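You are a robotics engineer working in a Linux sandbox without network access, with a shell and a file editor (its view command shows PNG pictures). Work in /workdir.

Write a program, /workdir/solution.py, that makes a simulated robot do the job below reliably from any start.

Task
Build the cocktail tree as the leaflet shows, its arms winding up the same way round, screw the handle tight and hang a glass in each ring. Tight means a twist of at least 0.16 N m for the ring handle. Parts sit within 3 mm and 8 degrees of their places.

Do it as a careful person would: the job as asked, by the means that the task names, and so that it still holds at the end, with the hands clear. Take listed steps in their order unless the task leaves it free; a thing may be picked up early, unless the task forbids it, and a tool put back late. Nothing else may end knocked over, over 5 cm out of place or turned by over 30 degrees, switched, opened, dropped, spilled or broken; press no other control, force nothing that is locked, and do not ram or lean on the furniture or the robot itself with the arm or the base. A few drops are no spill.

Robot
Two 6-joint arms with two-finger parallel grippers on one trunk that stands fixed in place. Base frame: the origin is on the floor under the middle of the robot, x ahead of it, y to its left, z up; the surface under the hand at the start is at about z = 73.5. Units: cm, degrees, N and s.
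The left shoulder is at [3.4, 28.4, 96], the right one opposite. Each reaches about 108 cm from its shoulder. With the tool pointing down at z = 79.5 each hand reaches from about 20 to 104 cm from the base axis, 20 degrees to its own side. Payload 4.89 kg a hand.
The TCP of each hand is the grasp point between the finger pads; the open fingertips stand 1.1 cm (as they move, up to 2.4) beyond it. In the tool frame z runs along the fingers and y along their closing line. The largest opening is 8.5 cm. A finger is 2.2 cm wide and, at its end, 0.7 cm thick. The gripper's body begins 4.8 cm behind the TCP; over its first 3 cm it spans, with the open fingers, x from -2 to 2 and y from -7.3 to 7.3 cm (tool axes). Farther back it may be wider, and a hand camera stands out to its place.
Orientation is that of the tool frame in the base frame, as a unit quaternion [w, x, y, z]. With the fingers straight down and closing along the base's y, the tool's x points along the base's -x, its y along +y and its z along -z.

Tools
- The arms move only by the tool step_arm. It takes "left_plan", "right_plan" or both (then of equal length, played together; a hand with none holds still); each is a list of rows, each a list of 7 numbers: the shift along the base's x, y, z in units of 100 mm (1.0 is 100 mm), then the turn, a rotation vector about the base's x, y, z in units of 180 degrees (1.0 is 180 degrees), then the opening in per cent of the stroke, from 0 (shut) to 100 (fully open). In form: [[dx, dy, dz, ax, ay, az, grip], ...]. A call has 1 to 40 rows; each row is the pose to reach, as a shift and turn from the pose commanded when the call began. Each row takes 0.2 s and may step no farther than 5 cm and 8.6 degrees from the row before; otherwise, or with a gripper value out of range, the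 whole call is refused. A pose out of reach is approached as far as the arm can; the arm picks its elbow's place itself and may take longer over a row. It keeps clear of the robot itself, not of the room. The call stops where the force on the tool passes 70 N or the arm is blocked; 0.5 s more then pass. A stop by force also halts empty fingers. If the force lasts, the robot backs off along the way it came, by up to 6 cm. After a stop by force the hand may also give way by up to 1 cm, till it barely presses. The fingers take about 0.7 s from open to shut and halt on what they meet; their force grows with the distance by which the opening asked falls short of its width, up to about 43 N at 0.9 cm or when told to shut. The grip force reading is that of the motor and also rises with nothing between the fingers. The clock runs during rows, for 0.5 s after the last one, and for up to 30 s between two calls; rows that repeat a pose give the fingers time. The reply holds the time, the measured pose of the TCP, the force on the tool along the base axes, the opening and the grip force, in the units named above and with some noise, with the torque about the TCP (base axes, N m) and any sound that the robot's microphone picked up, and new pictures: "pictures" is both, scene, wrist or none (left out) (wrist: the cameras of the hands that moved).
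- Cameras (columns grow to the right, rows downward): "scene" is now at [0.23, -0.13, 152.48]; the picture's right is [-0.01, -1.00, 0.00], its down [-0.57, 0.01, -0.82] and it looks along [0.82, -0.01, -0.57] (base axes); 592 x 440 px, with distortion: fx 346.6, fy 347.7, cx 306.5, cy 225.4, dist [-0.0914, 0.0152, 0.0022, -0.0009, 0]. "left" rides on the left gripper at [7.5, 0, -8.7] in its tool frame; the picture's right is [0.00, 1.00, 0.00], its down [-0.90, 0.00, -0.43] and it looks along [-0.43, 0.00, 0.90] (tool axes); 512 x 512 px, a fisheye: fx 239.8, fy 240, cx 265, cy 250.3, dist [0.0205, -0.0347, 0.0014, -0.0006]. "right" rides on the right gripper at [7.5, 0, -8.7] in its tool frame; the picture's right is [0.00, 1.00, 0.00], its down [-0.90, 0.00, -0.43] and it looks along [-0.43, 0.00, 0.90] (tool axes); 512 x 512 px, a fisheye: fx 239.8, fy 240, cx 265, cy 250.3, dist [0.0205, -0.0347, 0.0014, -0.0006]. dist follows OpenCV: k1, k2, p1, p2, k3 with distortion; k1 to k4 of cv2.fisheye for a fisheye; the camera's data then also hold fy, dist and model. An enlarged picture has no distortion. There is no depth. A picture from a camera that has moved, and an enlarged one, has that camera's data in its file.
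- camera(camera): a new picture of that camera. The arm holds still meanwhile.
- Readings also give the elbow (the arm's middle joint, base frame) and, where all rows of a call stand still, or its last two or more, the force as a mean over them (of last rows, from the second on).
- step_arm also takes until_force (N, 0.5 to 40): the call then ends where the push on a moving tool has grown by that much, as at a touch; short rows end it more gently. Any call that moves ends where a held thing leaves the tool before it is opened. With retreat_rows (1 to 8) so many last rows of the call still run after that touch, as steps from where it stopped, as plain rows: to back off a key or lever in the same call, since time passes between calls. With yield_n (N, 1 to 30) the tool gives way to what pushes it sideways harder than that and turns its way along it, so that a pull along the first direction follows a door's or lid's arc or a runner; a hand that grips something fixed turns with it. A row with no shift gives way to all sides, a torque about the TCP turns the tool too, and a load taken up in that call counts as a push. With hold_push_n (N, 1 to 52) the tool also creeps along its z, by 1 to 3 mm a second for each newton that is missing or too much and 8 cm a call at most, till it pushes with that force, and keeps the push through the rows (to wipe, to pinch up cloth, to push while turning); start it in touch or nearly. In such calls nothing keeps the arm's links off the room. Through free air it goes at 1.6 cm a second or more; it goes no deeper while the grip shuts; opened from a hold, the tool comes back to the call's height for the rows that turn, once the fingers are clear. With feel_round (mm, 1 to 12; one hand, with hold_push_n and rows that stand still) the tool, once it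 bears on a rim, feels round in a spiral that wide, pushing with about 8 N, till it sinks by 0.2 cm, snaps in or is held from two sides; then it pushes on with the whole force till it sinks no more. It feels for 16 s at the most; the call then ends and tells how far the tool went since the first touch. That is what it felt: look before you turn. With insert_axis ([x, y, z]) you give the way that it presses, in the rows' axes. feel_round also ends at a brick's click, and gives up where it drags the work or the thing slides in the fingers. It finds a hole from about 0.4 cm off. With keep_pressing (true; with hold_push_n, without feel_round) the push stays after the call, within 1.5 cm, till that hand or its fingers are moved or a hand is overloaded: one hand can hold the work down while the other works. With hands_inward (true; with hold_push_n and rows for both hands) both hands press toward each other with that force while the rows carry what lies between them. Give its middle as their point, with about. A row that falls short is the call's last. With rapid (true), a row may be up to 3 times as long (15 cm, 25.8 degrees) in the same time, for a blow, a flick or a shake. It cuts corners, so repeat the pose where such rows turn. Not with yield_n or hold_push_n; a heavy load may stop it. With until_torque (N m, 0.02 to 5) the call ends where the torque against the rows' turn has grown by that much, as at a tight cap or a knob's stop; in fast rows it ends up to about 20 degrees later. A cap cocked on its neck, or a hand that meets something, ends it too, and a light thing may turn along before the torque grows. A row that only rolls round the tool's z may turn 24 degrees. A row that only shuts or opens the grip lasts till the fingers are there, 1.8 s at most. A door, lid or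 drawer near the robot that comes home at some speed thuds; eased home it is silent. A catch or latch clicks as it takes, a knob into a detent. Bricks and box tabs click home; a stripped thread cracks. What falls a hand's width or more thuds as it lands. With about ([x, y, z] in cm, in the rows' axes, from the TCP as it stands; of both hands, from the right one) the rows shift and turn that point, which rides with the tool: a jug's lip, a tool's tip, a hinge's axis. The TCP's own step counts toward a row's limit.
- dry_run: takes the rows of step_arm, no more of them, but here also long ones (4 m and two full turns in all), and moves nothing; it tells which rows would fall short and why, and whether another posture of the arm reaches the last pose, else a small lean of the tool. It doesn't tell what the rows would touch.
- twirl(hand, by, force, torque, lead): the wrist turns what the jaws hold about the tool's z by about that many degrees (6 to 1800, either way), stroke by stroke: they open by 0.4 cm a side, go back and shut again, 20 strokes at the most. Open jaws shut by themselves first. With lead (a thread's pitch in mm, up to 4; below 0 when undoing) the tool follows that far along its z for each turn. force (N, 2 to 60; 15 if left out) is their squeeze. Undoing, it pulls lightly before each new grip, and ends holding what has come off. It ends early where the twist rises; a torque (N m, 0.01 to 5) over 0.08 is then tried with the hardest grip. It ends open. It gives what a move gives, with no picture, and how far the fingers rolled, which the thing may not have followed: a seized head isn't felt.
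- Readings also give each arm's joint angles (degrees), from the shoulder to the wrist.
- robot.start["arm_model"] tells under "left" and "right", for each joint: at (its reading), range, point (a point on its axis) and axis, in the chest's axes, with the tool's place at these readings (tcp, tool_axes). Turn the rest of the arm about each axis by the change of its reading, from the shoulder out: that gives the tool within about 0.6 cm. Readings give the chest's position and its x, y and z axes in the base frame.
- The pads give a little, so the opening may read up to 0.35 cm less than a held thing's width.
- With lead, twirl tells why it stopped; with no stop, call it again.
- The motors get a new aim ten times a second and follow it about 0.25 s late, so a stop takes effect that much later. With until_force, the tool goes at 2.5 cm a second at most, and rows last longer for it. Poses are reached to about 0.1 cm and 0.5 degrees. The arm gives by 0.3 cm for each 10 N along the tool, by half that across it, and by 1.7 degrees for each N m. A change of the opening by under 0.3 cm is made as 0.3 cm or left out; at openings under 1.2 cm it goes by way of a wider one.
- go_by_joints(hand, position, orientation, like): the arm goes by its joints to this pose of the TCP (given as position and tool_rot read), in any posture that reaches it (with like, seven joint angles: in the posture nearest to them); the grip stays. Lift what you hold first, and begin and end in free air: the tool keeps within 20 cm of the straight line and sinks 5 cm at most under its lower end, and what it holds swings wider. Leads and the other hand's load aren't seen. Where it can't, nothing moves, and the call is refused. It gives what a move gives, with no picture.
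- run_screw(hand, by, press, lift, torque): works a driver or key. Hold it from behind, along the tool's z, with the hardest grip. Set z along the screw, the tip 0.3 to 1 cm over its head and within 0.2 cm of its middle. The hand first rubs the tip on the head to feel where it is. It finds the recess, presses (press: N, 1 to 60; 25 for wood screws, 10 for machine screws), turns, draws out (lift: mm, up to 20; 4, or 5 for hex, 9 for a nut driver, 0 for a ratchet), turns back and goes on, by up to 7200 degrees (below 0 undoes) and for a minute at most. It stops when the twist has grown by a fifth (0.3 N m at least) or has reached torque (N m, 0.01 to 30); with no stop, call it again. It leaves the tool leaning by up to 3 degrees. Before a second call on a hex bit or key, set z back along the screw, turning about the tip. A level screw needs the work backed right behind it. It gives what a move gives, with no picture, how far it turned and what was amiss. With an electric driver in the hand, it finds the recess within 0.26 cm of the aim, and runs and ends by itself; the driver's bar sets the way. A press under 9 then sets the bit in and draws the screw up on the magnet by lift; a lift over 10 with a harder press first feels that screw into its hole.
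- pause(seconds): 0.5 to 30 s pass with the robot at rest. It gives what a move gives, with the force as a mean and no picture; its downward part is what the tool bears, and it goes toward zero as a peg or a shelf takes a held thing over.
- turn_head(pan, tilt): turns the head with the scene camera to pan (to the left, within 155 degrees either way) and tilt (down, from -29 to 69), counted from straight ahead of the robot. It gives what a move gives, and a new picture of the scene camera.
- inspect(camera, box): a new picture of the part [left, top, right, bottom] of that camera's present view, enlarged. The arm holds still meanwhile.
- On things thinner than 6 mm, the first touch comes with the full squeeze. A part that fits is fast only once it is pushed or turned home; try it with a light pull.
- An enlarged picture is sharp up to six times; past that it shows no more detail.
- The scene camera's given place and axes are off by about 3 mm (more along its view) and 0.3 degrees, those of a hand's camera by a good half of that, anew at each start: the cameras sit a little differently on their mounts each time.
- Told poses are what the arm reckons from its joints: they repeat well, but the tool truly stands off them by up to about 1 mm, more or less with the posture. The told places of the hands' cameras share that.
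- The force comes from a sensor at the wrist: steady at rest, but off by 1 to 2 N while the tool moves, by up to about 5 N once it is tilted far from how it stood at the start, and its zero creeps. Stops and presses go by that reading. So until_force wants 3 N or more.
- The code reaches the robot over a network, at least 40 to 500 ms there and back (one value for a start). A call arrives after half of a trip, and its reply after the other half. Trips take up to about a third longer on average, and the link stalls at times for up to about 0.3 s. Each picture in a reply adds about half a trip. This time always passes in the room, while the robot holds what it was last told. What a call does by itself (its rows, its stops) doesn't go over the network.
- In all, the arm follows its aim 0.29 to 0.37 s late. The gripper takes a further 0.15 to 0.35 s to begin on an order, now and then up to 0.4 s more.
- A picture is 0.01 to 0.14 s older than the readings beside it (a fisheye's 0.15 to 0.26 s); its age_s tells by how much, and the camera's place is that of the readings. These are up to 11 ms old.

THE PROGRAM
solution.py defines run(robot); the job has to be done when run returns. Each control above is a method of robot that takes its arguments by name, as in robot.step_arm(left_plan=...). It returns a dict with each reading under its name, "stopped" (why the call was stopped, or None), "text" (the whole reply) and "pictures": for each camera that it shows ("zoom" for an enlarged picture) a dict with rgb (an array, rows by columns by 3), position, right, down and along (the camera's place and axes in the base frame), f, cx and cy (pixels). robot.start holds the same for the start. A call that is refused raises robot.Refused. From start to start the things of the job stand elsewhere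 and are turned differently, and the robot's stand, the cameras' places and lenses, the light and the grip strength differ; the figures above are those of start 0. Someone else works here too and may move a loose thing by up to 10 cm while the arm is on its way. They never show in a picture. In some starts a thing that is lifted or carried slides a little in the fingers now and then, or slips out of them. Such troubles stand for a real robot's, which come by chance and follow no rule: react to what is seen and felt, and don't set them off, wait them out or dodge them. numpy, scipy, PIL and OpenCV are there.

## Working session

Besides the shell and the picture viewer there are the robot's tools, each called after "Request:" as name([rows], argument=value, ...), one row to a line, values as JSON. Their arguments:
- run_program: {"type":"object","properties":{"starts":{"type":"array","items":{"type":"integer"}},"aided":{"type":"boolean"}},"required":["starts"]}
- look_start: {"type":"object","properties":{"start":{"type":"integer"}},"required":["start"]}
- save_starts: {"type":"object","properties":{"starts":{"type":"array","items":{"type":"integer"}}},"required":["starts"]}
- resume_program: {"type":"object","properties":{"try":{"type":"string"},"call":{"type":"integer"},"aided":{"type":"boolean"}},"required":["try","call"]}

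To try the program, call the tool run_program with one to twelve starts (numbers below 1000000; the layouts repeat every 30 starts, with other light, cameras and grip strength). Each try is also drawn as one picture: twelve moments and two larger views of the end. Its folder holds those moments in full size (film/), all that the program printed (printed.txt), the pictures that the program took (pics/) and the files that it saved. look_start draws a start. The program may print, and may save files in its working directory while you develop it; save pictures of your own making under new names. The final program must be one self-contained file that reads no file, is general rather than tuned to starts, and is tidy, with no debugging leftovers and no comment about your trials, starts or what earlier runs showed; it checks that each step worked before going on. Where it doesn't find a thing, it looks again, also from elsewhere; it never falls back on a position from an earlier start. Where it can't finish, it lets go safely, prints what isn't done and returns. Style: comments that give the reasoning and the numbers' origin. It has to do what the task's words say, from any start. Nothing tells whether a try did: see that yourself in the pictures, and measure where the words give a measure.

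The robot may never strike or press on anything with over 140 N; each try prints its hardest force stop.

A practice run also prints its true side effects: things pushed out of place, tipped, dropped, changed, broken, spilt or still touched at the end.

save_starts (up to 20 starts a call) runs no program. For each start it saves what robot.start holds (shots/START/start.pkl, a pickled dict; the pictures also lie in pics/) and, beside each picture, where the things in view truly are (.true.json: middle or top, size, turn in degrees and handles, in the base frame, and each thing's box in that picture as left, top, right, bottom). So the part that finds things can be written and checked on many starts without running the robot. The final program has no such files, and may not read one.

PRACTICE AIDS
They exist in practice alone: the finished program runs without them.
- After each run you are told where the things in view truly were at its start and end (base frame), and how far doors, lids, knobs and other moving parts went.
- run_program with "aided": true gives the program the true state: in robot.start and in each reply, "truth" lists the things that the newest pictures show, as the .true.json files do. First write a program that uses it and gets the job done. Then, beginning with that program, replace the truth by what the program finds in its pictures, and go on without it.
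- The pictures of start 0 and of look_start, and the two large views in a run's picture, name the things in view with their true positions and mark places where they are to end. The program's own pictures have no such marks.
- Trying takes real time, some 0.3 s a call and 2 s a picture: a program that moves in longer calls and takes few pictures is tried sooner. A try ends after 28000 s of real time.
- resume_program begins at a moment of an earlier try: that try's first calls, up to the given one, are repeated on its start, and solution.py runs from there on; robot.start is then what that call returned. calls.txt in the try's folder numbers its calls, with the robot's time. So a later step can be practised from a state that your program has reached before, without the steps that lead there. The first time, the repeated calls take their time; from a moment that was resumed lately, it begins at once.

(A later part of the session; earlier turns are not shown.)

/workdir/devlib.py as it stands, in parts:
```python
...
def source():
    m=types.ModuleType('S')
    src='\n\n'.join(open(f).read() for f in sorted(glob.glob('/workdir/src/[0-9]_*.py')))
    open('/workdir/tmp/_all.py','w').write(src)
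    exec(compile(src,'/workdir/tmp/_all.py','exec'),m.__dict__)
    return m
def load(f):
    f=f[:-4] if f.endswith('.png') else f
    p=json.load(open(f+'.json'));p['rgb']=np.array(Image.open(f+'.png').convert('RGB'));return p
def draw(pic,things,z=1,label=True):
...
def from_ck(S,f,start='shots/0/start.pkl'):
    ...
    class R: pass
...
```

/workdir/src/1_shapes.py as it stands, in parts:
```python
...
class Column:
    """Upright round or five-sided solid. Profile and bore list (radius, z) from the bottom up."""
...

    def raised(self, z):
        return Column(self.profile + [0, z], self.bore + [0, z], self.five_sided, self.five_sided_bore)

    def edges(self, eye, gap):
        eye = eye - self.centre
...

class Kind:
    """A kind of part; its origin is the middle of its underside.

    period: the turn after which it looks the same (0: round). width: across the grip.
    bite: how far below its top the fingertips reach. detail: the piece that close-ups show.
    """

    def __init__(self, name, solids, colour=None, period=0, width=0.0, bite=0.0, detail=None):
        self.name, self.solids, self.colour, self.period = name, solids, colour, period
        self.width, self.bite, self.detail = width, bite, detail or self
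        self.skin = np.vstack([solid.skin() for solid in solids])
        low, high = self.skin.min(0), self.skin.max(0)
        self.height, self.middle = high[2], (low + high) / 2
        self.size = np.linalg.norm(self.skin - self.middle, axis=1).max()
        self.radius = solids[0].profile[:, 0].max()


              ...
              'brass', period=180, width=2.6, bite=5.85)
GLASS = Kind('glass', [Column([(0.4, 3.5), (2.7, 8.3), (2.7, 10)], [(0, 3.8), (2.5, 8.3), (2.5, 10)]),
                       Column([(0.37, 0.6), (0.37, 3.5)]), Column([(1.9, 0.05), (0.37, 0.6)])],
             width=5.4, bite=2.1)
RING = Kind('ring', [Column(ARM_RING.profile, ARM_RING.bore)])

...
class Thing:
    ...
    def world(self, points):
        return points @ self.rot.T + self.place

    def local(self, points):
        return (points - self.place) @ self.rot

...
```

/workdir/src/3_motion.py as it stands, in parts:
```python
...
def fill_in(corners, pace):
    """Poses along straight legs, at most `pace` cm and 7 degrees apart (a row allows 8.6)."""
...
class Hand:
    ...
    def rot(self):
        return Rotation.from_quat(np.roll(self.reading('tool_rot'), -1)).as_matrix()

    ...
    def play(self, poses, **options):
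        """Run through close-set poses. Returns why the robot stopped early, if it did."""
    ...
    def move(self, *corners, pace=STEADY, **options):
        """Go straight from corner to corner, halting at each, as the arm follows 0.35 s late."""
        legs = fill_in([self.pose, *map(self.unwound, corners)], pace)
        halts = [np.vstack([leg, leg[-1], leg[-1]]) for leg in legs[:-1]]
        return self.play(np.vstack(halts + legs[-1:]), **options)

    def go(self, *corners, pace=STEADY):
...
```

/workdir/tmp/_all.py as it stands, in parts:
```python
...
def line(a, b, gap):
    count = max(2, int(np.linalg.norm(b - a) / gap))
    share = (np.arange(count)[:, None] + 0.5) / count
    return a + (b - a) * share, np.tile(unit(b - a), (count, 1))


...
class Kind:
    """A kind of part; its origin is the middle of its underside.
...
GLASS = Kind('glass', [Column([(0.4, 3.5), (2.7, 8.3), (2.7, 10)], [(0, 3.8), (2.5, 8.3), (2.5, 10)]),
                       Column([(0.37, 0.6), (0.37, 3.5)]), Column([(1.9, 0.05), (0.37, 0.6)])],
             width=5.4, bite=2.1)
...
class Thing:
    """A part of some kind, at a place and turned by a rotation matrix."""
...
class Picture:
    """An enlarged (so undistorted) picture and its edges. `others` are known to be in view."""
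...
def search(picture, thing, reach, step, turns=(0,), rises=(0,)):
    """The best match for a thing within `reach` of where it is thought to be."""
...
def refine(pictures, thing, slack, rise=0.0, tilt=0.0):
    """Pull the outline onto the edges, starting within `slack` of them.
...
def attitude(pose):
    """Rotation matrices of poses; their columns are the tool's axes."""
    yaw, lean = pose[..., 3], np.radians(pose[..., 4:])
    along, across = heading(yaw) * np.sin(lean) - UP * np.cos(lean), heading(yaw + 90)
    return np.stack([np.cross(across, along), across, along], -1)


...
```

```bash
cd /workdir && cat > tmp/t6.py <<'E'
import sys; sys.path.insert(0,'/workdir')
from devlib import *
S=source(); np.set_printoptions(precision=3,suppress=True)
J=from_ck(S,'runs/020_start0/ck_334.pkl'); H=J.hands[1]
ims=[]
for f,pose in (('runs/021_start0/pics/304_zoom.png',[0,0,0,-48,14.98]),('runs/020_start0/pics/395_zoom.png',[0,0,0,12,15.07]),('runs/020_start0/pics/411_zoom.png',[0,0,0,12,15])):
    s=load(f); R=S.attitude(np.array(pose,float))
    A=np.array([s['right'],s['down'],s['along']])@R
    print(A,s['f'],s['cx'],s['cy'],s.get('age_s'))
    K=np.array([[s['f'],0,s['cx']],[0,s['f'],s['cy']],[0,0,1]])
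    if not ims: A0=A; K0=K.copy(); K0[:2]*=1.5; K0[0,2]-=90;K0[1,2]-=100
    Hm=K0@A0@A.T@np.linalg.inv(K)
    im=cv2.warpPerspective(s['rgb'],Hm,(600,670),flags=cv2.INTER_CUBIC)
    for y in range(0,670,50): cv2.line(im,(0,y),(600,y),(0,255,0),1)
    ims.append(im)
Image.fromarray(np.hstack(ims)).save('tmp/m.png')
E
python3 tmp/t6.py
```

```text
[[-0.001  1.    -0.001]
 [-0.903 -0.002 -0.431]
 [-0.43   0.001  0.903]] 494.1 258.7 267.7 0.198
[[-0.005  1.    -0.001]
 [-0.901 -0.005 -0.434]
 [-0.434 -0.001  0.901]] 525.5 261.5 270.9 0.184
[[ 0.002  1.     0.   ]
 [-0.9    0.002 -0.435]
 [-0.435  0.001  0.9  ]] 529.0 263.0 269.6 0.197
```

View /workdir/tmp/m.png

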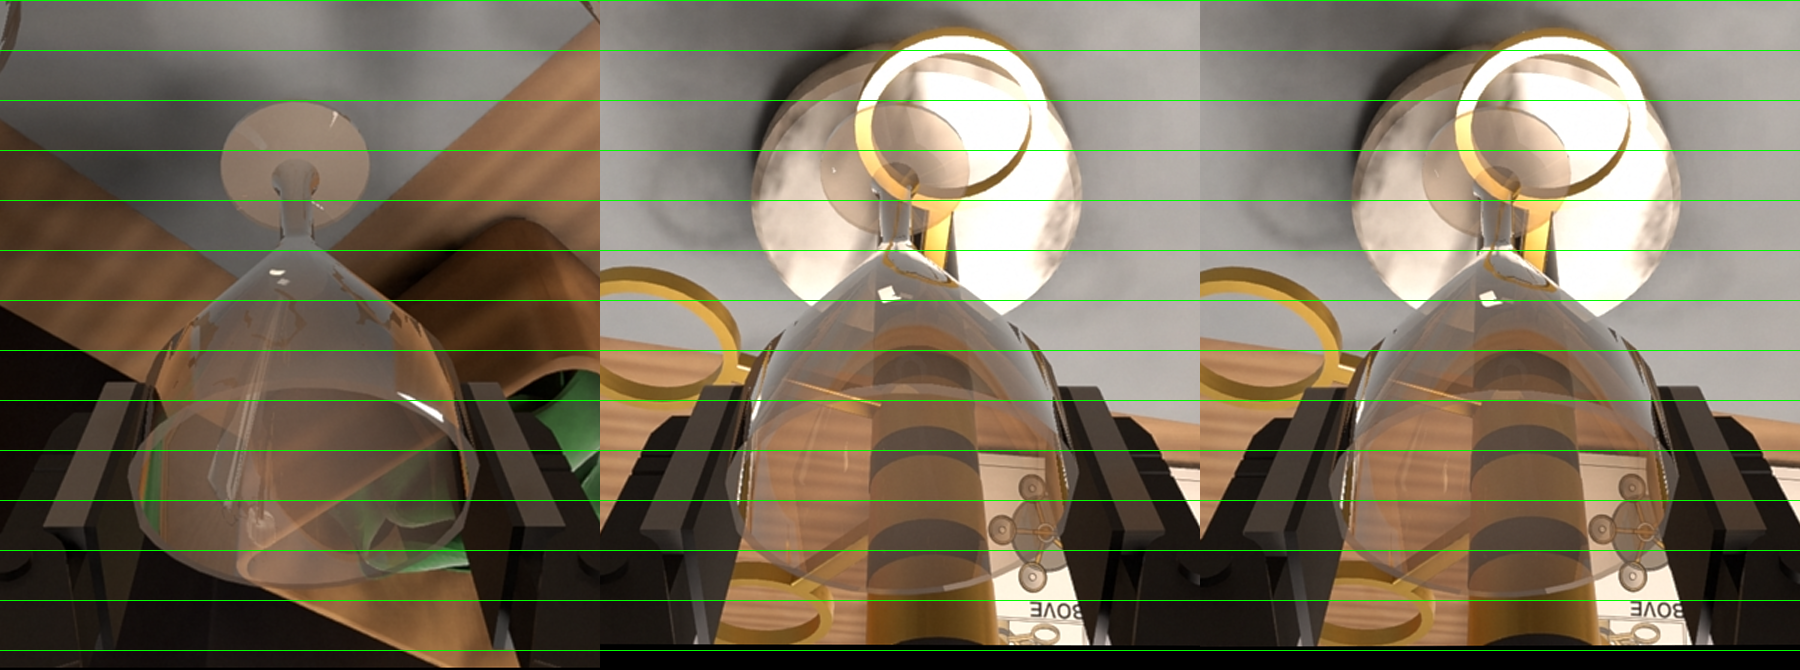

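```bash
cd /workdir && cat > tmp/t7.py <<'E'
import sys,re; sys.path.insert(0,'/workdir')
from devlib import *
S=source(); np.set_printoptions(precision=2,suppress=True)
J=from_ck(S,'runs/014_start0/ck_249.pkl'); H=J.hands[1]
fs=sorted(glob.glob('runs/021_start0/pics/*.png'))
see=[l for l in open('runs/021_start0/printed.txt') if 'SEE' in l]
pl=[np.array(re.search(r'\[(.*?)\]',l).group(1).split(),float) for l in see]
pics=[]
for f in fs:
    s=load(f); R=np.array([s['right'],s['down'],s['along']]).T@H.camera_axes
    pics.append(S.Picture(s,R@H.mount_error))
C=S.Column
def test(name,solids):
    K=S.Kind('g',solids)
    r=[S.refine([P],S.Thing(K,p),0.12,0.5) for P,p in zip(pics,pl)]
    d=np.array([t.place-p for t,p in zip(r,pl)])
    print(name,'score %.3f'%np.mean([t.score for t in r]),'shift',d.mean(0),d.std(0))
    return r
for r in (1.88,1.9,1.93):
  for h in (0.02,0.15,0.25):
    test(f'foot {r} {h}',[C([(r,0),(r,h)])])
for ro,ri in ((2.7,2.5),(2.7,2.55),(2.72,2.55),(2.68,2.52)):
    test(f'rim {ro} {ri}',[C([(ro,9.98),(ro,10)],[(ri,9.98),(ri,10)])])
r=test('all',S.GLASS.solids)
ims=[draw(pics[k],[r[k]],2,False)[150:1000,200:830] for k in (1,4,11)]
Image.fromarray(np.hstack(ims)).save('tmp/m.png')
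E
python3 tmp/t7.py
```

```text
foot 1.88 0.02 score 0.802 shift [-0.21  0.03  0.41] [0.09 0.06 0.17]
foot 1.88 0.15 score 0.831 shift [-0.13  0.    0.22] [0.05 0.03 0.05]
foot 1.88 0.25 score 0.797 shift [-0.09  0.    0.1 ] [0.05 0.03 0.08]
foot 1.9 0.02 score 0.808 shift [-0.14  0.    0.29] [0.07 0.05 0.15]
foot 1.9 0.15 score 0.825 shift [-0.07 -0.02  0.11] [0.05 0.03 0.09]
foot 1.9 0.25 score 0.820 shift [-0.02 -0.03 -0.04] [0.06 0.03 0.09]
foot 1.93 0.02 score 0.819 shift [-0.03 -0.03  0.1 ] [0.06 0.05 0.15]
foot 1.93 0.15 score 0.828 shift [ 0.03 -0.06 -0.07] [0.07 0.05 0.12]
foot 1.93 0.25 score 0.818 shift [ 0.08 -0.08 -0.23] [0.09 0.06 0.13]
rim 2.7 2.5 score 0.888 shift [-0.    0.01  0.01] [0.04 0.02 0.01]
rim 2.7 2.55 score 0.842 shift [ 0.07 -0.02 -0.04] [0.03 0.03 0.02]
rim 2.72 2.55 score 0.887 shift [ 0.11 -0.03 -0.07] [0.04 0.05 0.03]
rim 2.68 2.52 score 0.876 shift [-0.01  0.01  0.02] [0.03 0.02 0.01]
all score 0.682 shift [-0.  0.  0.] [0.01 0.01 0.01]
```

View /workdir/tmp/m.png

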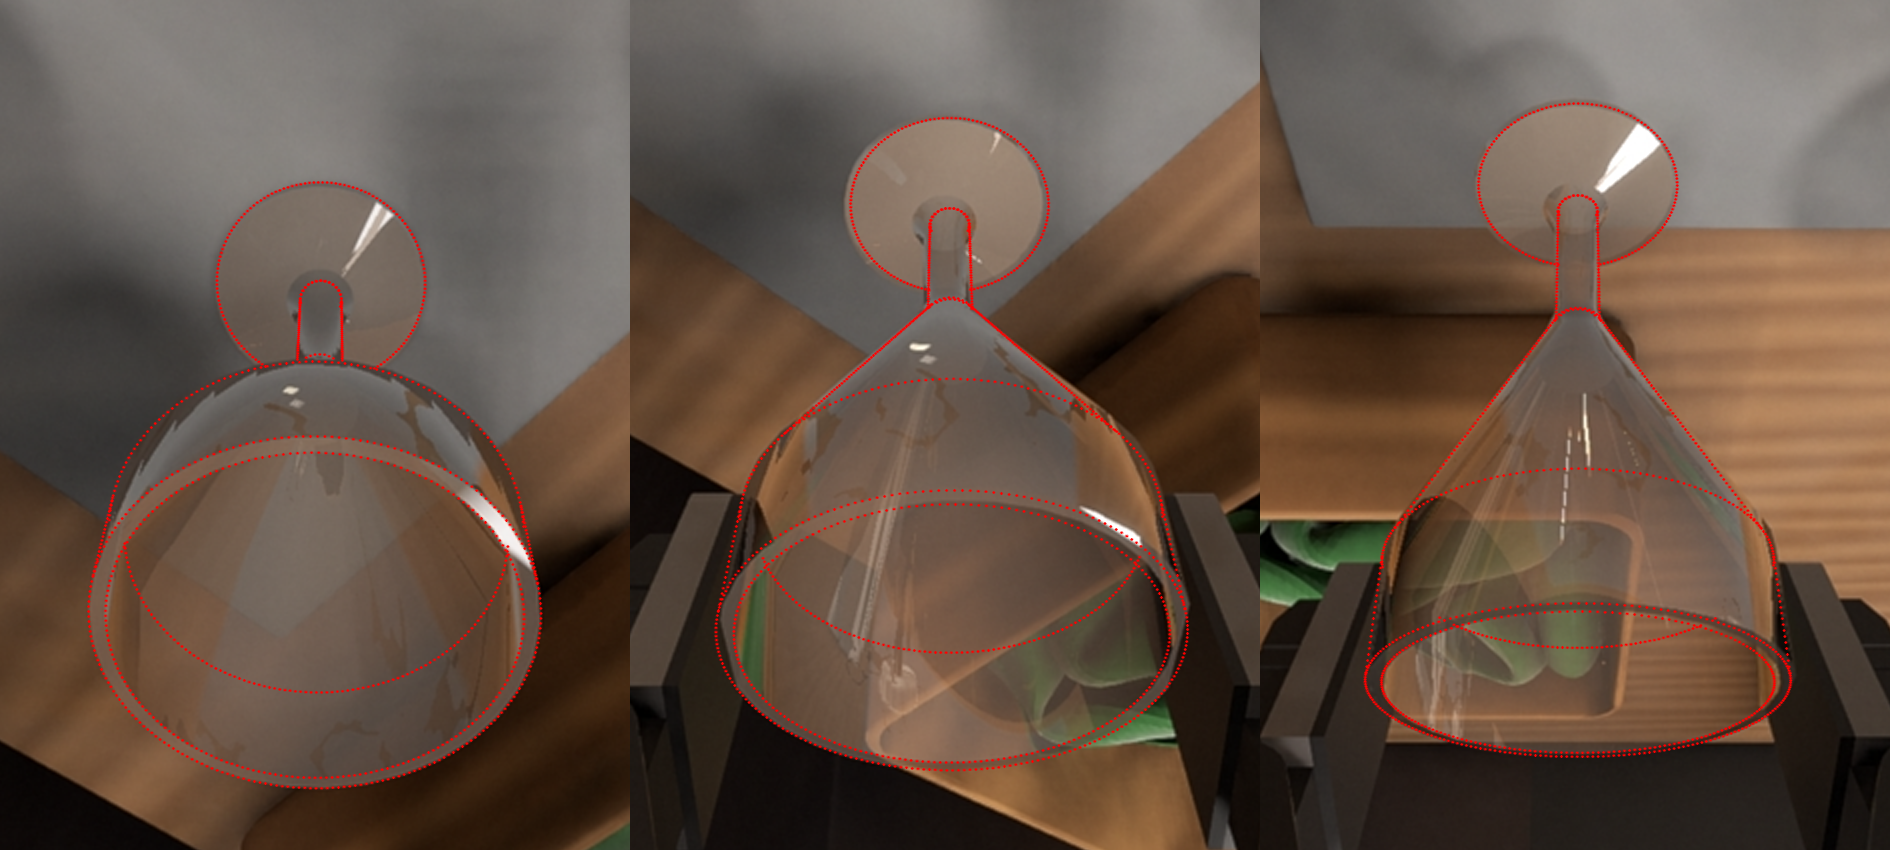

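```bash
cd /workdir && cp -r src tmp/src_before_021 && python3 - <<'E'
import re
def sub(f,a,b,n=1):
    s=open(f).read(); assert s.count(a)>=1,(f,a); open(f,'w').write(s.replace(a,b,n))
f='src/1_shapes.py'
sub(f,'''    def raised(self, z):
        return Column(self.profile + [0, z], self.bore + [0, z], self.five_sided, self.five_sided_bore)

''','')
sub(f,'''class Kind:
''','''class Fitted:
    """One solid of a part, in the frame of the whole that the part belongs to."""

    def __init__(self, solid, part):
        self.solid, self.part = solid, part

    def edges(self, eye, gap):
        return [(self.part.world(points), tangents @ self.part.rot.T)
                for points, tangents in self.solid.edges(self.part.local(eye), gap)]

    def contains(self, points):
        return self.solid.contains(self.part.local(points))

    def skin(self):
        return self.part.world(self.solid.skin())


class Kind:
''')
sub(f,'''GLASS = Kind('glass', [Column([(0.4, 3.5), (2.7, 8.3), (2.7, 10)], [(0, 3.8), (2.5, 8.3), (2.5, 10)]),
                       Column([(0.37, 0.6), (0.37, 3.5)]), Column([(1.9, 0.05), (0.37, 0.6)])],
             width=5.4, bite=2.1)
''','''FOOT = Kind('foot', [Column([(1.92, 0.1), (0.55, 0.55)]), Column([(0.37, 0.55), (0.37, 3.5)])])
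GLASS = Kind('glass', [Column([(0.4, 3.5), (2.7, 8.3), (2.7, 10)], [(0, 3.8), (2.5, 10)]), *FOOT.solids],
             width=5.4, bite=2.1)
''')
f='src/3_motion.py'
sub(f,'''        """Go straight from corner to corner, halting at each, as the arm follows 0.35 s late."""
        legs = fill_in([self.pose, *map(self.unwound, corners)], pace)
        halts = [np.vstack([leg, leg[-1], leg[-1]]) for leg in legs[:-1]]
        return self.play(np.vstack(halts + legs[-1:]), **options)
''','''        """Go straight from corner to corner, halting at each, as the arm follows 0.35 s late."""
        legs = fill_in([self.pose, *map(self.unwound, corners)], pace)
        halts = [np.vstack([leg, leg[-1]]) for leg in legs[:-1]]
        return self.play(np.vstack(halts + legs[-1:]), **options)
''' if False else '''        """Go straight from corner to corner, halting at each, as the arm follows 0.35 s late."""
        legs = fill_in([self.pose, *map(self.unwound, corners)], pace)
        halts = [np.vstack([leg, leg[-1], leg[-1]]) for leg in legs[:-1]]
        return self.play(np.vstack(halts + legs[-1:]), **options)
''')
E
cat t_survey.py; cat t_plan.py; cat tmp/t4.py
```

```text
import time,glob,sys
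from devlib import *
from mont import mont
S=source()
ims=[]
for st in sys.argv[1:]:
    t0=time.time()
    pics=[S.Picture(load(f)) for f in sorted(glob.glob(f'runs/{st}/pics/*zoom.png'))]
    c=S.take_stock(pics,S.Counter(S.KIT+[S.BASE]),np.array([80,0,74.4])+S.grid(26,62,0.25))
    print(st,'%.1fs'%(time.time()-t0),' '.join('%s(%.1f,%.1f,%.0f|%.2f)'%(t.kind.name[-4:],*t.place[:2],t.yaw,t.score) for t in c))
    for pic in pics: pic.others=[];ims.append(draw(pic,c))
mont(ims,'tmp/m.png',3)
from devlib import *
import pickle,time
np.set_printoptions(precision=1,suppress=True,linewidth=170)
S=source();T=S.Thing
class R: start=pickle.load(open('shots/0/start.pkl','rb'))
J=S.Job(R);J.mat=74.4
def mk(k,ps,yaw=0): return [T(k,[*p,74.4],S.spin(yaw)) for p in ps]
J.loose=mk(S.SLEEVE,[(90.3,-4.5)])+mk(S.SPACER,[(82.8,-4),(75.8,-4),(75.8,-10.5),(82.8,-10.5)])+mk(S.COLLAR,[(90.3,-11)])+mk(S.ARM,[(90.8,22.5),(81.8,22.5),(72.8,22.5),(87.8,37.5),(78.8,37.5)],90)+mk(S.HANDLE,[(69.8,43.5)],90)+mk(S.GLASS,[(90.8,-18),(90.8,-28),(81.3,-18.5),(81.3,-28.5),(72.3,-23)])
J.base=T(S.BASE,[87.3,9.1,74.4],S.spin(198))
pts=np.vstack([t.skin for t in J.loose+J.tree])[:,:2];J.area=pts.min(0)-4,pts.max(0)+4;print(J.area)
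J.base=T(S.BASE,[83.6,10.5,74.4],S.spin(198))
if __name__=='__main__':
  for part in S.stack_places():
    t0=time.time();lift=S.STUD_TOP+0.7-part.place[2]
    c=J.plan([t for t in J.loose if t.kind is part.kind],J.on_tree(part),lift,[l for l,m in S.STACK_LEANS if S.STUD_TOP-part.place[2]-part.kind.height<m],on_post=True)
    if c is None: print(part.kind.name,'none');J.built.append(part);continue
    h=c.hand;t1=time.time()
    print(part.kind.name,'%.2f'%c.gap,h.side,c.thing.place,c.lean,'az take %.0f give %.0f'%(S.wrap(c.take_yaw+180),S.wrap(c.give_yaw+180)),'%.1fs'%(t1-t0))
    h.pose=h.rest;h.opening=5.4;h.load=None
    p=S.grip_poses(c.thing,c.take_yaw,c.lean);hv=p+(part.kind.bite+2.5)*S.RISE
    print('   ',*h.route(hv,J.room()));h.pose=hv;h.load=c.thing.seen_from(p[:3],S.attitude(p));J.loose.remove(c.thing);h.opening=3.2
    v=S.beside_post(h.pose_for(J.on_tree(part),c.give_yaw)+lift*S.RISE)
    print('   ',*h.route(v,J.room()));J.built.append(part)
    h.pose=h.pose_for(J.on_tree(part),c.give_yaw);h.load=None;h.pose=h.pose+np.r_[-5*S.attitude(h.pose)[:,2],0,0]
    print('   ',*h.route(h.rest,J.room()),'%.1fs'%(time.time()-t1))
import sys;sys.path.insert(0,'.')
from devlib import *
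import time
np.set_printoptions(precision=1,suppress=True,linewidth=170)
S=source();J=from_ck(S,'runs/014_start0/ck_263.pkl');T=S.Thing
for h in J.hands: h.load=None;h.pose=h.rest
J.built.append(T(S.HANDLE,S.UP*S.STACK_TOP));print(S.STACK_TOP,[t.kind.name for t in J.loose])
for turn in (0,-4):
 J.base.rot=S.spin(turn)@J.base.rot;loose=list(J.loose);built=list(J.built)
 for arm in [p for p in J.built if p.kind is S.ARM]:
    ring=J.on_tree(T(S.RING,arm.world(S.ARM_RING.centre)));goal=T(S.GLASS,ring.place+S.UP*(0.5-S.GLASS_DROP));lift=S.GLASS_DROP+1.5
    t0=time.time();c=J.plan(J.loose,goal,lift,S.TABLE_LEANS[True])
    if not c:
        print('none',goal.place);J.loose.pop()
    else:
        h=c.hand;print(goal.place,'gap %.2f'%c.gap,h.side,c.thing.place,c.lean,'take %.0f give %.0f'%(S.wrap(c.take_yaw),S.wrap(c.give_yaw)),'%.1fs'%(time.time()-t0))
        h.pose=h.rest;h.opening=7.6;h.load=None
        p=S.grip_poses(c.thing,c.take_yaw,c.lean);hv=p+(2.1+2.5)*S.RISE
        print('   ',*h.route(hv,J.room()));h.pose=hv;h.load=c.thing.seen_from(p[:3],S.attitude(p));J.loose.remove(c.thing)
        print('   ',*h.route(h.pose_for(goal,c.give_yaw)+lift*S.RISE,J.room()),'%.1fs'%(time.time()-t0))
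    J.built.append(goal.seen_from(J.base.place,J.base.rot))
 J.loose,J.built=loose,built
```

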